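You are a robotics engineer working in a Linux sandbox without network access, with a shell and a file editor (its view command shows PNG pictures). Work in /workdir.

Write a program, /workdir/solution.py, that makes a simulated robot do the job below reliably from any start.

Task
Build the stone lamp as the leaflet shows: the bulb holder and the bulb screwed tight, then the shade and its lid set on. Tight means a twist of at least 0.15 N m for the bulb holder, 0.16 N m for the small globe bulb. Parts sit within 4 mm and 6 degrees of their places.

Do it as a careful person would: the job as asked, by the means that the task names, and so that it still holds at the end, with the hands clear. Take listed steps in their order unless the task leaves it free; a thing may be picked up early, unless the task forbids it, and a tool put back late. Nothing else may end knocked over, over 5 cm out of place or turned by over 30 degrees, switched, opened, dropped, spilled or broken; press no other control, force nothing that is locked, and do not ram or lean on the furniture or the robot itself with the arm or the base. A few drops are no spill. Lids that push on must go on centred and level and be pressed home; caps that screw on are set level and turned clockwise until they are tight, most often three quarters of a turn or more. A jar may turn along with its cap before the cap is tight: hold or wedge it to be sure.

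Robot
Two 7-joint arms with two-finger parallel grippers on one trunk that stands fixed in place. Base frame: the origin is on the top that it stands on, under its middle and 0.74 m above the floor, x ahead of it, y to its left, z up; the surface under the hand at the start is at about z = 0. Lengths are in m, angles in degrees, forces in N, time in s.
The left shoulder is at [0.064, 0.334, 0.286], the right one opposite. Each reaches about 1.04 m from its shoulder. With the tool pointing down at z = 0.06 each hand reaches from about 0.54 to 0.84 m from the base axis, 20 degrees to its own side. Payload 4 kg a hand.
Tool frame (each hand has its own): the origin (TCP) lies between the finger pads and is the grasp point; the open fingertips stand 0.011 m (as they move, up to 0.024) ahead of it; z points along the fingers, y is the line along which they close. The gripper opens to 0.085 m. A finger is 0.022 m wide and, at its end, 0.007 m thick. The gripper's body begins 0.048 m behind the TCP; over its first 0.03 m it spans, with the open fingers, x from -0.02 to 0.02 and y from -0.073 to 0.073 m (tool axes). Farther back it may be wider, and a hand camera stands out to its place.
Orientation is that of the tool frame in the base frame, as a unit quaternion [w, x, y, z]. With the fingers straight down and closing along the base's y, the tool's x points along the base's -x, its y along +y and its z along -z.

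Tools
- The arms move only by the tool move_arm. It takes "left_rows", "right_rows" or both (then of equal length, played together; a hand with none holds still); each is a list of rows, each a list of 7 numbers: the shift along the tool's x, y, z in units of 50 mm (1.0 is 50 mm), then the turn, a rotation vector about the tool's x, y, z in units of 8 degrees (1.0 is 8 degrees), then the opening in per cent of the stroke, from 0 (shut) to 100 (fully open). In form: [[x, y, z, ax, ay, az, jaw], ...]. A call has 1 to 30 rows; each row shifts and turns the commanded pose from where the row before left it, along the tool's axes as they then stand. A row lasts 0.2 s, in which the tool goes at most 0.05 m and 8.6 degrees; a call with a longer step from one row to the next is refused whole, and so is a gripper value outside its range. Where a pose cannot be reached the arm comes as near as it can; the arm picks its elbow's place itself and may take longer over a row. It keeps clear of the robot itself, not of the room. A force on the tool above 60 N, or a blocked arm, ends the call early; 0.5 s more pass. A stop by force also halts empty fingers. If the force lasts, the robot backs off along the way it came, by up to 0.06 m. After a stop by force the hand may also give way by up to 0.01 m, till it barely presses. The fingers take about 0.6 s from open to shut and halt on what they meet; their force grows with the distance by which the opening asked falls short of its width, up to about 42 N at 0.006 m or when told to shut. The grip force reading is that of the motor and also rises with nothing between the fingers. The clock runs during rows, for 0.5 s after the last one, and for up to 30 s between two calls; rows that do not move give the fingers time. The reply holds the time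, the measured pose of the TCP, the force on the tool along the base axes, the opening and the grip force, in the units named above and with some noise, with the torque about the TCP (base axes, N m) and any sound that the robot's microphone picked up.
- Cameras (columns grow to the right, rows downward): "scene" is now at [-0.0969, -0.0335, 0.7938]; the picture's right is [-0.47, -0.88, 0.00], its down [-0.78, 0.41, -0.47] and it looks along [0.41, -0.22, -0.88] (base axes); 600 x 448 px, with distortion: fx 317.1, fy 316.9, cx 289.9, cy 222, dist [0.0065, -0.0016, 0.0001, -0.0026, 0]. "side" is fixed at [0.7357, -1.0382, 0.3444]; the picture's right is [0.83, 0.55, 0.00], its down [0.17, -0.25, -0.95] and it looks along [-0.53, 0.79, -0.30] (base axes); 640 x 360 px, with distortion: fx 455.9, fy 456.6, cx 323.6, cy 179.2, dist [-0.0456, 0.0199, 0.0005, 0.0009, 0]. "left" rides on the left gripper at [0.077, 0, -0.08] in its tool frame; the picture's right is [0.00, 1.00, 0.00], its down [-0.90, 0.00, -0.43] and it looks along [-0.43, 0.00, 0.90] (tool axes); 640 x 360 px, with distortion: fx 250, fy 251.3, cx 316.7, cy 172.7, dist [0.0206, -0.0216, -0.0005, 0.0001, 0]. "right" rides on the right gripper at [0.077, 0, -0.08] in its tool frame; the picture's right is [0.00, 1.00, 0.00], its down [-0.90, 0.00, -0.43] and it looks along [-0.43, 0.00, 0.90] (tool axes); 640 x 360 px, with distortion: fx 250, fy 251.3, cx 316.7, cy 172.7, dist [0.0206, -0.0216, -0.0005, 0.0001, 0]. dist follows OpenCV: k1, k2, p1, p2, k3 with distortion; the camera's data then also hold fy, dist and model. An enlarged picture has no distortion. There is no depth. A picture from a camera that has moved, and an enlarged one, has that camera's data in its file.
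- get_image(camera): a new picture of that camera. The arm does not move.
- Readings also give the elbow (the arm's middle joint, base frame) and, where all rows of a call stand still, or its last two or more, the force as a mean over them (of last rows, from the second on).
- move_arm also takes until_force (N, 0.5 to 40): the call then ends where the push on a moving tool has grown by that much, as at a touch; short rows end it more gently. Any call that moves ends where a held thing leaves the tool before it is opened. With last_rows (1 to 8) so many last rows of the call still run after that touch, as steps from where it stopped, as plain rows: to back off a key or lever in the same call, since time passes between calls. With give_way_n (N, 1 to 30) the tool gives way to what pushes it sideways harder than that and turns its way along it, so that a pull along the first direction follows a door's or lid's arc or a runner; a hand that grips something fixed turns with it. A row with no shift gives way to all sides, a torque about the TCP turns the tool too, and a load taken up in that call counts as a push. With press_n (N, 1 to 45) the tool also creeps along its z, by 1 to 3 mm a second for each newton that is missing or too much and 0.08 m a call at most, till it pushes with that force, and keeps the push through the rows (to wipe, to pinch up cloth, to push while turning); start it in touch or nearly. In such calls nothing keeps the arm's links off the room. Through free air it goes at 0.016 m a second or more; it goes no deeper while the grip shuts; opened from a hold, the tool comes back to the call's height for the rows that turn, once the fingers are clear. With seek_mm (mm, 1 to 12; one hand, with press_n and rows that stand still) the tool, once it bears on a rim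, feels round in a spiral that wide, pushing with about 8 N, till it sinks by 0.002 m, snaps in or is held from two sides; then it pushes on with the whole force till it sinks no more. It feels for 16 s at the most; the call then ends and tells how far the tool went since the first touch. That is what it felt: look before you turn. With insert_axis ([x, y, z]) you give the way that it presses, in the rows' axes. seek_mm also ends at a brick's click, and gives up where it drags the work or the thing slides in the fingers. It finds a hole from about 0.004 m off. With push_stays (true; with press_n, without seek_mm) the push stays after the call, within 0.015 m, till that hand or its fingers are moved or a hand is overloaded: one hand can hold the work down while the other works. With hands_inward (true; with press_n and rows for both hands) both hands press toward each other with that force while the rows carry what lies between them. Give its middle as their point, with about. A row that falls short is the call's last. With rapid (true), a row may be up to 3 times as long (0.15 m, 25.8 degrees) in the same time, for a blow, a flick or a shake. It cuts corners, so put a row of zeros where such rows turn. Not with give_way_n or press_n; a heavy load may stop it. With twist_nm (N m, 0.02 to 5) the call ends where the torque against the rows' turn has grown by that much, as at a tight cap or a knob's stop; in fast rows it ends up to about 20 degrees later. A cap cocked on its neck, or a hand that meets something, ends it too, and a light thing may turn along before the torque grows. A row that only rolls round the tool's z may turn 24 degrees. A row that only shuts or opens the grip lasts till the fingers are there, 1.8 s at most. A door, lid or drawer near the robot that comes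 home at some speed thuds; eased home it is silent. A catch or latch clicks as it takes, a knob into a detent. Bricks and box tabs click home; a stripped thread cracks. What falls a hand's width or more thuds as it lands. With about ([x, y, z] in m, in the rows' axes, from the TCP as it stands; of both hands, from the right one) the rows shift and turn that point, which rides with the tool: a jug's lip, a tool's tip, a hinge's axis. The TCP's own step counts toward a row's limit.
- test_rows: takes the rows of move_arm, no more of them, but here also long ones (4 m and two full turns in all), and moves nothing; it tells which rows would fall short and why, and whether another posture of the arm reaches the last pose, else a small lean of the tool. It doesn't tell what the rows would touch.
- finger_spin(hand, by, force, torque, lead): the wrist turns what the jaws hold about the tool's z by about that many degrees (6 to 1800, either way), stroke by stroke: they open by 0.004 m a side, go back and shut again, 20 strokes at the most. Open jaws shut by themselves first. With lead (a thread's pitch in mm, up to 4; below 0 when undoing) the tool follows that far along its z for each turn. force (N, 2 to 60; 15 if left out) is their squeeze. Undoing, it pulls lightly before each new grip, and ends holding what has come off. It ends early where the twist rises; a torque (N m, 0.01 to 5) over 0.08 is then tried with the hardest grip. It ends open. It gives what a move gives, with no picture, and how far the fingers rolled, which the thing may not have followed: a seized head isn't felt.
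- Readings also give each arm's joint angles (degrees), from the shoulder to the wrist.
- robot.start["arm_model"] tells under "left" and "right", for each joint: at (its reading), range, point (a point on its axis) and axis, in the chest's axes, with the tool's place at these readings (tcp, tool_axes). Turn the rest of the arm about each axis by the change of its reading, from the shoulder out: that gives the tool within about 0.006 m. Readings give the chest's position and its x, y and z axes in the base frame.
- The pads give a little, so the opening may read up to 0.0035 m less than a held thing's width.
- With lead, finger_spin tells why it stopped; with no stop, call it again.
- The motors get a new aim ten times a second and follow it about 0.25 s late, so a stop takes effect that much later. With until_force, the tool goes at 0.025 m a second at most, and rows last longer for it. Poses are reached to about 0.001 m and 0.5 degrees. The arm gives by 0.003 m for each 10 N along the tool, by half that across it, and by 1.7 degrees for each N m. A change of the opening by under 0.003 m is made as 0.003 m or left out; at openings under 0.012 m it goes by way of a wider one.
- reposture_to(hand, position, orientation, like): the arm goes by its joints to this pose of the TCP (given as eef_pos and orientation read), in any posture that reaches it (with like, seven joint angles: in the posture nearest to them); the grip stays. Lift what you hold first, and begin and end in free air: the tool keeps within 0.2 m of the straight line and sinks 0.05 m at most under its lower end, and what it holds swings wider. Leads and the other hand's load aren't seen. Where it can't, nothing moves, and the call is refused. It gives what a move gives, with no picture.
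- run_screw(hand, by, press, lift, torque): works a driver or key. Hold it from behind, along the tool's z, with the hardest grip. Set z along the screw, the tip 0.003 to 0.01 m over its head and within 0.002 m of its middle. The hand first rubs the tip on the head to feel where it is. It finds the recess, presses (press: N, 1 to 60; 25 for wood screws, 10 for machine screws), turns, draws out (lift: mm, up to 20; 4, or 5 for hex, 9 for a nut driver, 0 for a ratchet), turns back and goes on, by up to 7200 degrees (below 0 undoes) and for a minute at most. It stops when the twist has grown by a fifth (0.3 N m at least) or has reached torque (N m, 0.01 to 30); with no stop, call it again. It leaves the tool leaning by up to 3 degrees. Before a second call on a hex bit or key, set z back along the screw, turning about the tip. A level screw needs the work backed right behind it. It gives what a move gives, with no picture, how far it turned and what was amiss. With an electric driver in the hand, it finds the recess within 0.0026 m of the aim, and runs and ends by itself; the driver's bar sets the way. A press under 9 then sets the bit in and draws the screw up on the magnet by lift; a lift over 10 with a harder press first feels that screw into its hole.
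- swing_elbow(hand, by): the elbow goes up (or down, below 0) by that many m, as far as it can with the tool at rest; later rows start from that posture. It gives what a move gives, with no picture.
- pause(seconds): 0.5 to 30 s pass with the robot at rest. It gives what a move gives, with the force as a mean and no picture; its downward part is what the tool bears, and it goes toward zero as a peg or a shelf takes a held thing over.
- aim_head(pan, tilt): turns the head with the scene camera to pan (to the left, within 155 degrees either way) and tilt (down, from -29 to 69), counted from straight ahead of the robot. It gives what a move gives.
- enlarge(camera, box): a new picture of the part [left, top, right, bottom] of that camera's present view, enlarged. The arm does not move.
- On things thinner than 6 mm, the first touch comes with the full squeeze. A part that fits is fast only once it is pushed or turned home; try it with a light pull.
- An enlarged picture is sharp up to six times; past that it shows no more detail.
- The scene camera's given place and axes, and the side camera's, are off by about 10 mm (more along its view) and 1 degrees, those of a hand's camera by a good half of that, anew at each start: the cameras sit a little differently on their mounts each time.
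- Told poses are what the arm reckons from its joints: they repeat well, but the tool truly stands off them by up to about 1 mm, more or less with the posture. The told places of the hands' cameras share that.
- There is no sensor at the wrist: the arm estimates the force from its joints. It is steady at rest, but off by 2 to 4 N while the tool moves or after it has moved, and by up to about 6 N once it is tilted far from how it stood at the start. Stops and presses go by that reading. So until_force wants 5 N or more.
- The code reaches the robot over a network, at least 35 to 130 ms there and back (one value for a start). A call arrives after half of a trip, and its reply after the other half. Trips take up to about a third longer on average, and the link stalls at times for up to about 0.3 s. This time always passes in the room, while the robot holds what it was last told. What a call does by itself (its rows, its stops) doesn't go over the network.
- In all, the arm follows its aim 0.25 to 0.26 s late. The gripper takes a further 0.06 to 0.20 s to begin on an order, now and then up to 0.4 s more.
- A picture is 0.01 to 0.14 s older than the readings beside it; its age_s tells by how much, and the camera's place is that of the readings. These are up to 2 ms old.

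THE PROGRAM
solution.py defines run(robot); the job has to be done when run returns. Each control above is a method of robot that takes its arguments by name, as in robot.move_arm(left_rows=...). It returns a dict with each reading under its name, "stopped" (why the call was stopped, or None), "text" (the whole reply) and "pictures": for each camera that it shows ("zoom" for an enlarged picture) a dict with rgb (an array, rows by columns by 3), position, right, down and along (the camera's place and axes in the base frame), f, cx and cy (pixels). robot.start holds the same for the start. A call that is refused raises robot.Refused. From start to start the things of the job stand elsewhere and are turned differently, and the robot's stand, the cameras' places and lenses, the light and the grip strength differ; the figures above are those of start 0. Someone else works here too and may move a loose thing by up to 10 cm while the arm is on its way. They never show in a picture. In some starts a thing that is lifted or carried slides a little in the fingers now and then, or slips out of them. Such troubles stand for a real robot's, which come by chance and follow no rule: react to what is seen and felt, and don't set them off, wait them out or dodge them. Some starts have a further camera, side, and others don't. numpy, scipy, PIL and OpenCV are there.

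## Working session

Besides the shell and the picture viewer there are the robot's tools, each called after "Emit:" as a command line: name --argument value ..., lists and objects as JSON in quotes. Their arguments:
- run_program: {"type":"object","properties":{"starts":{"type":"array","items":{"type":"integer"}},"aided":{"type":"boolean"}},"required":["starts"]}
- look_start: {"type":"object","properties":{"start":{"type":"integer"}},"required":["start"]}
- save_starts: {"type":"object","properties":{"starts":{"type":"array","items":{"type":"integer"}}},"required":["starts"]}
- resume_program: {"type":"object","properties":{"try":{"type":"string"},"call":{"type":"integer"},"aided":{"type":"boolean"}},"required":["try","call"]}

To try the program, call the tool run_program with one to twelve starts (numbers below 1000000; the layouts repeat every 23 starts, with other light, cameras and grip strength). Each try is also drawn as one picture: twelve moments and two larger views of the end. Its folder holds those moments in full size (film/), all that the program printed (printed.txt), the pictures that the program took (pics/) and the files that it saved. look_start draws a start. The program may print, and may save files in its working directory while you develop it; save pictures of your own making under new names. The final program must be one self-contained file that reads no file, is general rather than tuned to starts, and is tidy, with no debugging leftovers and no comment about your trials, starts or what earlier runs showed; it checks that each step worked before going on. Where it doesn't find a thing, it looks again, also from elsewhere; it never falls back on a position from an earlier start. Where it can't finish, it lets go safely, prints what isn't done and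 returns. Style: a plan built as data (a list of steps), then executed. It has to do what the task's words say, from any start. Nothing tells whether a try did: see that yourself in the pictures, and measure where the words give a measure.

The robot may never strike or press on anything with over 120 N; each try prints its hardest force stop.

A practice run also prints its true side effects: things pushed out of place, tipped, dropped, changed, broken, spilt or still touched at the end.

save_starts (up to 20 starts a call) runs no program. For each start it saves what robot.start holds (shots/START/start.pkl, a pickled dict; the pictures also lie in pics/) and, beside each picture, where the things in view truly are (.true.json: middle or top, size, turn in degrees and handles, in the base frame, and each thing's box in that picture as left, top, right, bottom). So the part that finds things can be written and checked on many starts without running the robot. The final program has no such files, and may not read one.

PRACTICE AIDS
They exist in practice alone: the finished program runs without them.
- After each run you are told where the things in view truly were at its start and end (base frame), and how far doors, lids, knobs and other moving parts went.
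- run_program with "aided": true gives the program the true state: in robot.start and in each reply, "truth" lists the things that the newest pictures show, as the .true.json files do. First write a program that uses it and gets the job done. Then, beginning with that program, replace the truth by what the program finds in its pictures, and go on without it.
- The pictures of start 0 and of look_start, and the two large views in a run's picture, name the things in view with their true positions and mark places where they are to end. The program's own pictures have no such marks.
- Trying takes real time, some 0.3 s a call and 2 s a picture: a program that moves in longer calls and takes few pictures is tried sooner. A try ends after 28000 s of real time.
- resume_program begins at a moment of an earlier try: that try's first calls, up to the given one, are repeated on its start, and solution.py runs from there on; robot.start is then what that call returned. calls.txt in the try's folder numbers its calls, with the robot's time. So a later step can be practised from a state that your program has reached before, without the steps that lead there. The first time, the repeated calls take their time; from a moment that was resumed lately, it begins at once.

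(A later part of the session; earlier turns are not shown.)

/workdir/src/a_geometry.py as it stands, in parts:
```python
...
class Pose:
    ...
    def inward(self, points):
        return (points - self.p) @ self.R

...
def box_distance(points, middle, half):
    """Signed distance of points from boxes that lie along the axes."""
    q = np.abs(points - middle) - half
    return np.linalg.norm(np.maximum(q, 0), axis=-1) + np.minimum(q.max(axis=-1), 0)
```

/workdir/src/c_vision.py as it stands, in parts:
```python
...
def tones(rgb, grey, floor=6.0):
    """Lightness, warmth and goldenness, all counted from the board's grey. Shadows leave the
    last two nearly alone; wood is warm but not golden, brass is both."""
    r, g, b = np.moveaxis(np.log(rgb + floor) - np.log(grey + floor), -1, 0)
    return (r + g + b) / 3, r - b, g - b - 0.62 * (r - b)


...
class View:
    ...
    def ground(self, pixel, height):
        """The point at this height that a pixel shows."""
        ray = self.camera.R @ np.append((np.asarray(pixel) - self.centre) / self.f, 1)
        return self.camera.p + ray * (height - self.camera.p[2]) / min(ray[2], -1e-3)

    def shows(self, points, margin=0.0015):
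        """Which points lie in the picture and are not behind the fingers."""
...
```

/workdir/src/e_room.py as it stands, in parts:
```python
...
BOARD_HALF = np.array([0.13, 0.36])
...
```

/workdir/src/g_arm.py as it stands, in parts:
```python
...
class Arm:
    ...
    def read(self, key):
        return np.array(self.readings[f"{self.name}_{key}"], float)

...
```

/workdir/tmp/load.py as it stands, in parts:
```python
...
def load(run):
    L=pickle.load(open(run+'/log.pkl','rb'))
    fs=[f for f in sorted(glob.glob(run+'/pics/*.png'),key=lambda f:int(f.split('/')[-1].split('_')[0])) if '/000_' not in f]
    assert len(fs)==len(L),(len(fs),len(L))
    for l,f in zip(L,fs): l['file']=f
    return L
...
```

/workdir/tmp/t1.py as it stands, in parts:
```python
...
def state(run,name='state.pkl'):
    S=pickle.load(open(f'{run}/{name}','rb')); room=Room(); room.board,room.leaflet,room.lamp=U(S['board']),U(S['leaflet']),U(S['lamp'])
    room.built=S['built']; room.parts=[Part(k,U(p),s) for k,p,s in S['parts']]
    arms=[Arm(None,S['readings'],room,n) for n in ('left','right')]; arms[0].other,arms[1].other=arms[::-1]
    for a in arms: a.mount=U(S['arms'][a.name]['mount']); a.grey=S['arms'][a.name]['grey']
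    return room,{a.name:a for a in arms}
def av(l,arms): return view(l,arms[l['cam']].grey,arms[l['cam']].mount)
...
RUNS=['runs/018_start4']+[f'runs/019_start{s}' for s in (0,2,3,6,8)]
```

View /workdir/tmp/a.png

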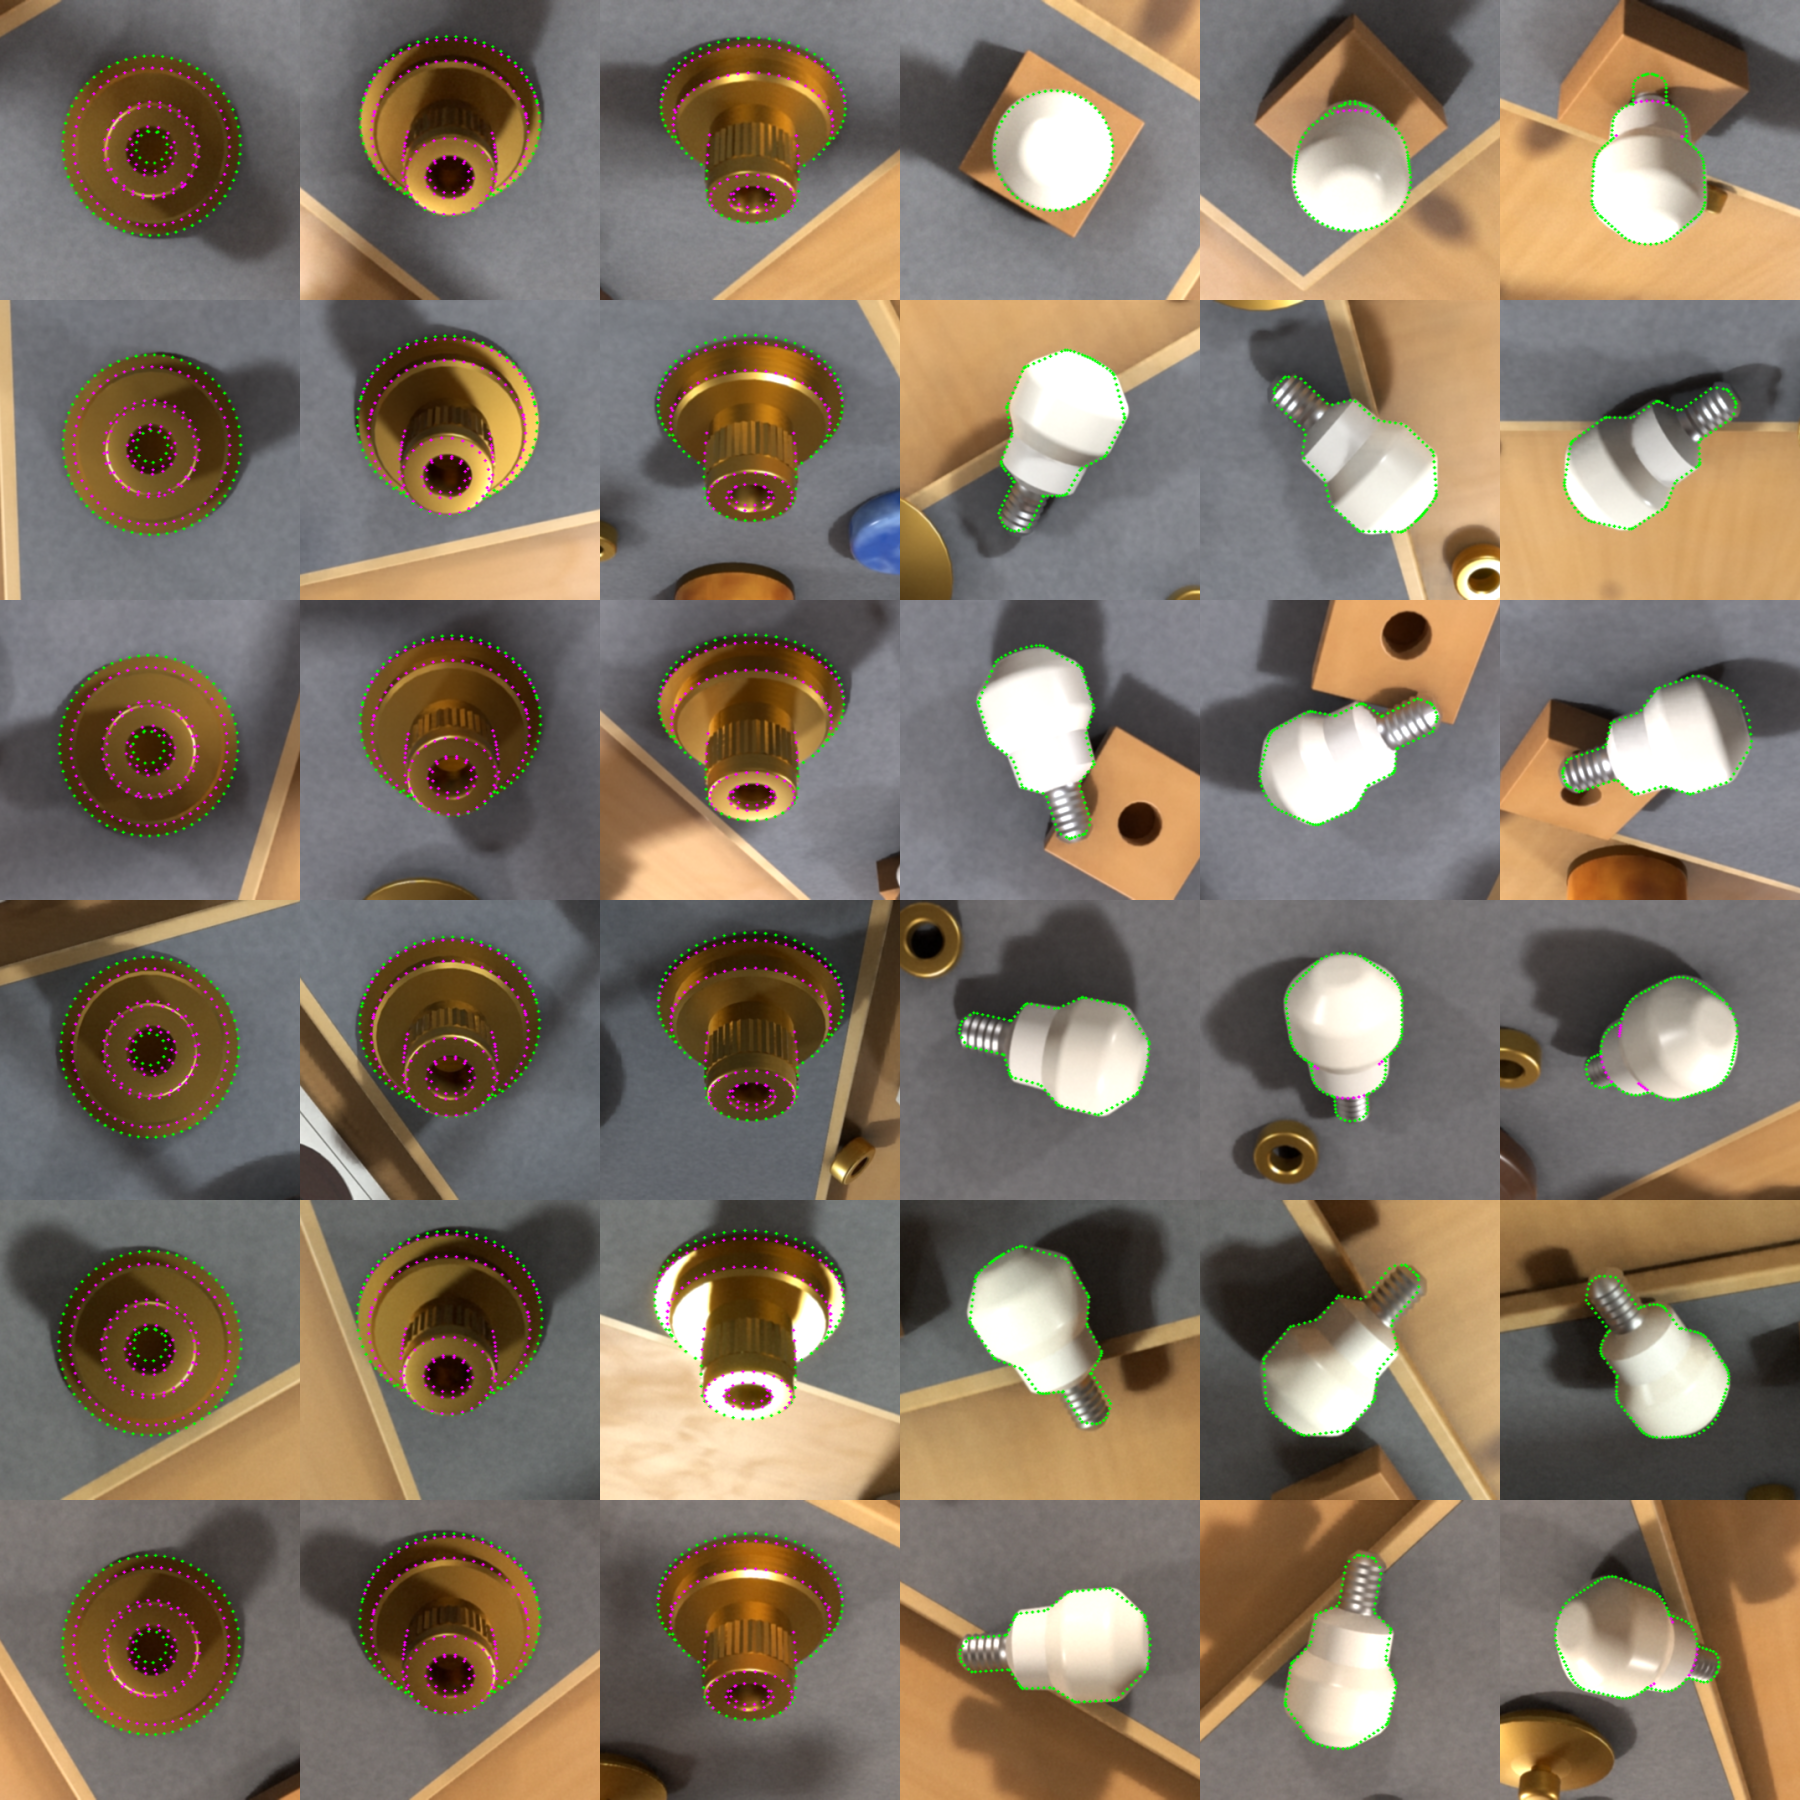

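```bash
cd /workdir && cat > tmp/t12.py <<'E'
exec(open('tmp/t1.py').read())
for run in RUNS[:4]:
    L=load(run); room,arms=state(run); out=[]
    for l in L[::4]:
        v=av(l,arms); ys,xs=np.mgrid[5:355:10,5:635:10]; P=np.array([v.ground((x,y),.012) for x,y in zip(xs.ravel(),ys.ravel())])
        m=(box_distance(room.board.inward(P)[:,:2],0,BOARD_HALF)<-.01)&v.shows(P); li,wa,go=tones(v.rgb[ys.ravel(),xs.ravel()],v.grey); m&=np.abs(wa)<.12
        if m.sum()>100: out.append(f"{l['tag'][:1]}{np.percentile(li[m],80):.2f}/{np.median(wa[m]):.2f}")
    print(' '.join(out))
E
python tmp/t12.py; python tmp/t11.py stone,spacer,shade 0 2>&1 | grep -v Trace | cut -c1-330 | head -70
```

```text
0.07/0.01 c0.10/0.01 c0.01/0.02 c0.22/-0.00 c0.01/-0.01 c0.11/0.01 c0.19/0.00 c0.01/0.01 c-0.00/0.01 c0.26/-0.00 f0.13/0.01 f0.10/0.00 f0.07/0.01 f0.23/0.00 n-0.20/0.07 n0.01/0.02 n0.05/0.01 n0.05/-0.01 n0.16/-0.01
0.05/0.01 c-0.01/0.01 c-0.07/0.01 c0.26/0.00 c-0.03/0.01 c0.01/0.02 c0.00/0.02 c-0.02/0.01 c-0.14/0.01 c0.32/0.05 f-0.16/0.02 f-0.07/0.00 f0.01/-0.00 f-0.03/-0.01 n-0.07/-0.01 n-0.09/0.01 n0.04/-0.01 n-0.04/-0.01
0.06/0.00 c0.07/-0.00 c0.05/0.02 c0.07/-0.01 c0.07/-0.01 c0.05/0.01 c0.17/0.01 c0.04/0.01 c-0.03/0.01 c0.25/0.01 f0.08/0.00 f-0.01/-0.00 f0.02/0.02 f0.21/-0.01 n-0.12/0.00 n0.01/-0.00 n0.10/-0.01 n0.05/0.00 n0.12/-0.00
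0.03/0.00 c0.06/0.01 c-0.01/0.00 c0.15/0.05 c0.18/0.00 c-0.01/0.00 c0.01/-0.01 c-0.14/0.00 c-0.07/0.00 c0.05/0.06 f-0.12/0.02 f-0.10/0.03 f-0.48/0.05 f-0.06/0.01 n0.02/-0.00 n-0.14/0.01 n-0.10/0.01 n-0.13/0.00 n-0.03/-0.00
start4 white stone 3 tilt 0 0.0 [-0.3 -1.2 -1. ] single ['0.2/0', '0.1/1', '0.4/1'] [0.5, 0.47, 0.34]
start4 spacer 3 tilt 0 0.0 [ 0.1  0.5 -1. ] single ['1.6/2', '2.6/2', '4.5/1'] [0.49, 0.39, 0.39]
start4 spacer 2 tilt 48 50.7 [-0.   0.6 -1. ] single ['3.7/1', '3.7/1'] [0.51, 0.3]
start4 shade 3 tilt 17 17.6 [ 0.3  0.5 -0.2] single ['0.9/0', '1.1/0', '0.8/0'] [0.4, 0.31, 0.41]
start4 lid 3 tilt 22 22.1 [ 0.4  0.6 -1.5] single ['1.2/1', '1.4/1', '1.6/0'] [0.53, 0.54, 0.29]
start0 white stone 2 tilt 25 25.8 [-0.6  0.8 -0.7] single ['0.1/1', '0.1/0'] [0.63, 0.63]
start0 spacer 3 tilt 0 0.0 [ 0.5  0.3 -1.5] single ['1.3/1', '2.7/0', '2.6/1'] [0.56, 0.32, 0.33]
start0 shade 3 tilt 0 0.0 [ 0.2  0.5 -0.1] single ['1.1/0', '1.5/0', '0.8/0'] [0.42, 0.24, 0.38]
start0 lid 3 tilt 0 0.0 [ 0.2  0.6 -0.5] single ['0.8/3', '1.1/0', '1.9/0'] [0.52, 0.48, 0.34]
start2 red stone 2 tilt 14 15.8 [-1.1  0.1 -0.4] single ['2.0/1', '2.8/1'] [0.45, 0.48]
start2 white stone 2 tilt 28 28.1 [-1.3  0.4 -1.1] single ['0.2/3', '0.2/3'] [0.56, 0.66]
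start2 spacer 3 tilt 0 0.0 [ 0.2 -0.3 -0.3] single ['2.6/1', '3.9/1', '5.0/0'] [0.53, 0.38, 0.39]
start2 shade 3 tilt 0 0.0 [ 0.3 -0.6  0.1] single ['0.8/0', '1.3/0', '1.7/0'] [0.6, 0.42, 0.33]
start2 lid 3 tilt 0 0.0 [ 0.2 -0.2  0. ] single ['1.4/1', '2.7/1', '2.6/0'] [0.42, 0.41, 0.41]
start3 red stone 1 tilt 18 19.1 [ 0.6 -0.1 -1.4] single ['0.0/0'] [0.62]
start3 white stone 2 tilt 0 0.0 [ 1.1  0.2 -0.9] single ['0.3/2', '0.5/0'] [0.55, 0.53]
start3 spacer 3 tilt 0 0.0 [-0.1 -0.1 -0.9] single ['1.2/1', '2.8/3', '2.3/1'] [0.25, 0.38, 0.39]
start3 spacer 2 tilt 43 45.3 [-0.5  0.  -0.9] single ['3.2/1', '3.9/1'] [0.52, 0.45]
start3 shade 3 tilt 0 0.0 [-0.3 -0.3 -0.3] single ['1.5/0', '0.9/0', '0.9/0'] [0.31, 0.38, 0.37]
start3 lid 2 tilt 17 16.1 [-0.7 -0.3 -0.8] single ['0.4/1', '2.3/1'] [0.51, 0.32]
start6 yellow stone 2 tilt 23 25.2 [ 1.8 -0.8  0.4] single ['0.3/1', '0.3/1'] [0.5, 0.53]
start6 white stone 1 tilt 32 31.9 [ 1.9 -1.  -0.4] single ['0.0/0'] [0.59]
start6 spacer 3 tilt 0 0.0 [-0.2  0.5 -0.8] single ['2.3/3', '4.0/2', '3.6/1'] [0.51, 0.35, 0.33]
start6 spacer 2 tilt 90 90.8 [-0.7  0.4 -1.3] single ['3.3/0', '6.9/2'] [0.51, 0.42]
start6 shade 3 tilt 14 14.3 [-0.3  0.8 -0.3] single ['1.3/0', '1.0/0', '1.3/0'] [0.38, 0.4, 0.37]
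start6 lid 3 tilt 0 0.0 [-0.1  0.4 -0.7] single ['0.9/2', '2.0/1', '1.1/1'] [0.45, 0.51, 0.3]
start8 red stone 2 tilt 14 15.7 [ 0.3  1.6 -1.4] single ['2.3/0', '2.4/1'] [0.48, 0.51]
start8 yellow stone 2 tilt 17 18.4 [0.4 0.8 0.1] single ['1.5/2', '1.8/1'] [0.52, 0.5]
start8 white stone 1 tilt 0 0.0 [-0.   1.  -1.1] single ['0.1/1'] [0.56]
start8 spacer 3 tilt 0 0.0 [-0.6  0.1 -0.5] single ['2.0/1', '3.6/0', '2.7/1'] [0.57, 0.44, 0.42]
start8 lid 3 tilt 0 0.0 [-0.6 -0.  -0.6] single ['0.3/1', '1.4/0', '1.6/0'] [0.51, 0.52, 0.43]
white stone (17.8-0.1,0.3-0.0)n41q0.58 (18.7+0.0,1.2+0.1)n167q0.54 (19.0+0.0,2.5+0.1)n137q0.62 (19.0+0.0,10.5-0.1)n388q0.78 (18.7-0.0,11.8-0.1)n215q0.89 (17.8-0.1,12.7+0.0)n77q0.82 (6.1-0.2,13.0+0.1)n307q0.44 (5.4+0.0,12.3+0.0)n256q0.52 (5.4+0.2,0.7-0.1)n101q0.64
spacer (10.2+0.0,0.0+0.0)n48q0.64 (10.6-0.1,0.1+0.0)n171q0.76 (10.9-0.1,0.4+0.0)n359q0.55 (11.0-0.2,0.8-0.2)n338q0.53 (11.0-0.1,8.2-0.3)n830q0.72 (10.9-0.2,8.6-0.2)n359q0.68 (10.6-0.3,8.9-0.0)n243q0.65 (10.2-0.1,9.0-0.1)n54q0.69 (6.3-0.1,9.0+0.0)n1149q0.40 (5.5-0.1,8.2+0.0)n876q0.56 (5.5+0.0,0.8-0.1)n377q0.68 (6.3+0.1,0.0+0.0)n1
shade (25.5-0.0,0.0-0.0)n412q0.49 (29.0-0.2,0.0-0.2)n871q0.55 (29.0-0.2,78.0-0.1)n1748q0.62 (25.5+0.0,78.0-0.1)n1154q0.45
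lid (23.4-0.1,0.0+0.2)n35q0.77 (25.0-0.2,1.5+0.0)n145q0.74 (29.0-0.2,7.0-0.3)n473q0.68 (29.0-0.1,8.8-0.0)n960q0.68 (7.8+0.0,18.7-0.3)n188q0.39 (7.8-0.1,26.5-0.3)n247q0.41 (6.2-0.0,28.2-0.3)n311q0.38
red stone (26.7-0.0,1.2+0.0)n59q0.76 (27.0-0.1,2.5-0.1)n125q0.58 (27.0-0.2,10.5+0.0)n115q0.83 (26.7-0.0,11.8-0.1)n139q0.90 (25.8+0.0,12.7+0.1)n27q0.90 (6.1+0.1,13.0+0.1)n94q0.42 (5.4+0.0,12.3+0.0)n84q0.50 (5.4+0.3,0.7+0.1)n24q0.51
yellow stone (22.7-0.0,1.2-0.0)n61q0.75 (23.0-0.1,2.5+0.0)n99q0.73 (23.0-0.0,10.5-0.1)n75q0.76 (22.7-0.1,11.8+0.0)n137q0.72 (6.1-0.1,13.0+0.2)n91q0.43 (5.4+0.0,12.3-0.1)n79q0.62 (5.4+0.2,0.7+0.1)n27q0.43
  File "/workdir/tmp/t11.py", line 27, in <module>
    sheet(ims[:int(sys.argv[2])],6)
    ~~~~~^^^^^^^^^^^^^^^^^^^^^^^^^^
  File "<string>", line 25, in sheet
    return _nx.concatenate(arrs, 0, dtype=dtype, casting=casting)
           ~~~~~~~~~~~~~~~^^^^^^^^^^^^^^^^^^^^^^^^^^^^^^^^^^^^^^^
ValueError: need at least one array to concatenate
```

```bash
cd /workdir && ls -la . src tmp runs | head -120 && wc -l src/*.py
```

```text
.:
total 92
drwxr-xr-x  9 agent agent  4096 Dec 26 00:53 .
drwxr-xr-x 22 root  root   4096 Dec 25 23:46 ..
drwxr-xr-x  2 agent agent  4096 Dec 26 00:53 __pycache__
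drwxr-xr-x  2 agent agent  4096 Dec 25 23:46 pics
drwxr-xr-x 34 agent agent  4096 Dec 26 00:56 runs
drwxr-xr-x 30 agent agent  4096 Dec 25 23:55 shots
-rw-r--r--  1 agent agent 52393 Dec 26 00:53 solution.py
drwxr-xr-x  2 agent agent  4096 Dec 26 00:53 src
drwxr-xr-x  3 agent agent  4096 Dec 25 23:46 start0
drwxr-xr-x  2 agent agent  4096 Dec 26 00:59 tmp

runs:
total 136
drwxr-xr-x 34 agent agent 4096 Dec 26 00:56 .
drwxr-xr-x  9 agent agent 4096 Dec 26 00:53 ..
drwxr-xr-x  4 agent agent 4096 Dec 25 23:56 003_start7
drwxr-xr-x  4 agent agent 4096 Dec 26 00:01 004_start7
drwxr-xr-x  4 agent agent 4096 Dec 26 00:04 005_start8
drwxr-xr-x  4 agent agent 4096 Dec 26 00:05 006_start8
drwxr-xr-x  4 agent agent 4096 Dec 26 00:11 007_start0
drwxr-xr-x  4 agent agent 4096 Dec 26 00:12 008_start0
drwxr-xr-x  4 agent agent 4096 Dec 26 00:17 009_start0
drwxr-xr-x  4 agent agent 4096 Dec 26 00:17 009_start1
drwxr-xr-x  4 agent agent 4096 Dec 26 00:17 009_start10
drwxr-xr-x  4 agent agent 4096 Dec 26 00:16 009_start11
drwxr-xr-x  4 agent agent 4096 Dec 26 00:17 009_start2
drwxr-xr-x  4 agent agent 4096 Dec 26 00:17 009_start3
drwxr-xr-x  4 agent agent 4096 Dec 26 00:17 009_start4
drwxr-xr-x  4 agent agent 4096 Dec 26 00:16 009_start5
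drwxr-xr-x  4 agent agent 4096 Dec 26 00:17 009_start6
drwxr-xr-x  4 agent agent 4096 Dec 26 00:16 009_start7
drwxr-xr-x  4 agent agent 4096 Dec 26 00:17 009_start8
drwxr-xr-x  4 agent agent 4096 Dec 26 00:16 009_start9
drwxr-xr-x  4 agent agent 4096 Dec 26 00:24 010_start0
drwxr-xr-x  4 agent agent 4096 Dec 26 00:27 011_start0
drwxr-xr-x  4 agent agent 4096 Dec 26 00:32 012_start0
drwxr-xr-x  4 agent agent 4096 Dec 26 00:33 013_start4
drwxr-xr-x  4 agent agent 4096 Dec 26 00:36 014_start4
drwxr-xr-x  4 agent agent 4096 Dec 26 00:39 015_start4
drwxr-xr-x  4 agent agent 4096 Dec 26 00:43 016_start0
drwxr-xr-x  4 agent agent 4096 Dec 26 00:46 017_start0
drwxr-xr-x  4 agent agent 4096 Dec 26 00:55 018_start4
drwxr-xr-x  4 agent agent 4096 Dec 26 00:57 019_start0
drwxr-xr-x  4 agent agent 4096 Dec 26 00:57 019_start2
drwxr-xr-x  4 agent agent 4096 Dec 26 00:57 019_start3
drwxr-xr-x  4 agent agent 4096 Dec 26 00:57 019_start6
drwxr-xr-x  4 agent agent 4096 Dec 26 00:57 019_start8

src:
total 76
drwxr-xr-x 2 agent agent  4096 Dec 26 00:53 .
drwxr-xr-x 9 agent agent  4096 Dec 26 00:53 ..
-rw-r--r-- 1 agent agent  3183 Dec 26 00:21 a_geometry.py
-rw-r--r-- 1 agent agent  7544 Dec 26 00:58 b_shapes.py
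-rw-r--r-- 1 agent agent  9387 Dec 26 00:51 c_vision.py
-rw-r--r-- 1 agent agent  2360 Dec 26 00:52 d_hand.py
-rw-r--r-- 1 agent agent  4164 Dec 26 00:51 e_room.py
-rw-r--r-- 1 agent agent  2142 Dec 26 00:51 f_find.py
-rw-r--r-- 1 agent agent 10522 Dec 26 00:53 g_arm.py
-rw-r--r-- 1 agent agent  8535 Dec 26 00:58 h_survey.py
-rw-r--r-- 1 agent agent  1734 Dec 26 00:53 k_job.py

tmp:
total 11260
drwxr-xr-x 2 agent agent    4096 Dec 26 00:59 .
drwxr-xr-x 9 agent agent    4096 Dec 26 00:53 ..
-rw-r--r-- 1 agent agent 3757029 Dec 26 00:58 a.png
-rw-r--r-- 1 agent agent     854 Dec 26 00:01 base.py
-rwxr-xr-x 1 agent agent      97 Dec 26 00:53 build.sh
-rw-r--r-- 1 agent agent    1254 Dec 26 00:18 chroma.py
-rw-r--r-- 1 agent agent    1235 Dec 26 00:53 dev.py
-rw-r--r-- 1 agent agent    9451 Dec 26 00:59 gt.pkl
-rw-r--r-- 1 agent agent     593 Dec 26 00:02 k.py
-rw-r--r-- 1 agent agent    1143 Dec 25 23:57 leaf.py
-rw-r--r-- 1 agent agent    1459 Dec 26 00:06 load.py
-rw-r--r-- 1 agent agent     736 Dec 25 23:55 lst.py
-rw-r--r-- 1 agent agent 2536058 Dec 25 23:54 m0.png
-rw-r--r-- 1 agent agent 2547733 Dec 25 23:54 m1.png
-rw-r--r-- 1 agent agent 2528903 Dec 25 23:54 m2.png
-rwxr-xr-x 1 agent agent      93 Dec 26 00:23 mk.sh
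-rw-r--r-- 1 agent agent     588 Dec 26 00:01 mont.py
-rw-r--r-- 1 agent agent    2391 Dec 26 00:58 mounts.pkl
-rw-r--r-- 1 agent agent    3252 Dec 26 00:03 probe_lib.py
-rw-r--r-- 1 agent agent    1260 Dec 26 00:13 prof.py
-rw-r--r-- 1 agent agent    3721 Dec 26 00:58 t1.py
-rw-r--r-- 1 agent agent     890 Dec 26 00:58 t10.py
-rw-r--r-- 1 agent agent    1858 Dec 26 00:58 t11.py
-rw-r--r-- 1 agent agent     534 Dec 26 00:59 t12.py
-rw-r--r-- 1 agent agent     853 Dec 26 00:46 t2.py
-rw-r--r-- 1 agent agent     691 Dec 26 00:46 t3.py
-rw-r--r-- 1 agent agent     539 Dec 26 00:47 t4.py
-rw-r--r-- 1 agent agent     584 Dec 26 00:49 t5.py
-rw-r--r-- 1 agent agent     683 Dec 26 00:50 t6.py
-rw-r--r-- 1 agent agent    1707 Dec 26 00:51 t7.py
-rw-r--r-- 1 agent agent     779 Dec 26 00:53 t8.py
-rw-r--r-- 1 agent agent     352 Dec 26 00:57 t9.py
-rw-r--r-- 1 agent agent    2312 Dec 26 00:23 x1.py
-rw-r--r-- 1 agent agent    1045 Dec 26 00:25 x2.py
-rw-r--r-- 1 agent agent     970 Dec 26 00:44 x3.py
-rw-r--r-- 1 agent agent    1181 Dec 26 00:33 x4.py
-rw-r--r-- 1 agent agent    1638 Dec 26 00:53 x5.py
-rw-r--r-- 1 agent agent    3445 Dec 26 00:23 xlib.py
  111 src/a_geometry.py
  121 src/b_shapes.py
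  189 src/c_vision.py
   59 src/d_hand.py
  100 src/e_room.py
   45 src/f_find.py
  223 src/g_arm.py
  157 src/h_survey.py
   40 src/k_job.py
 1045 total
```

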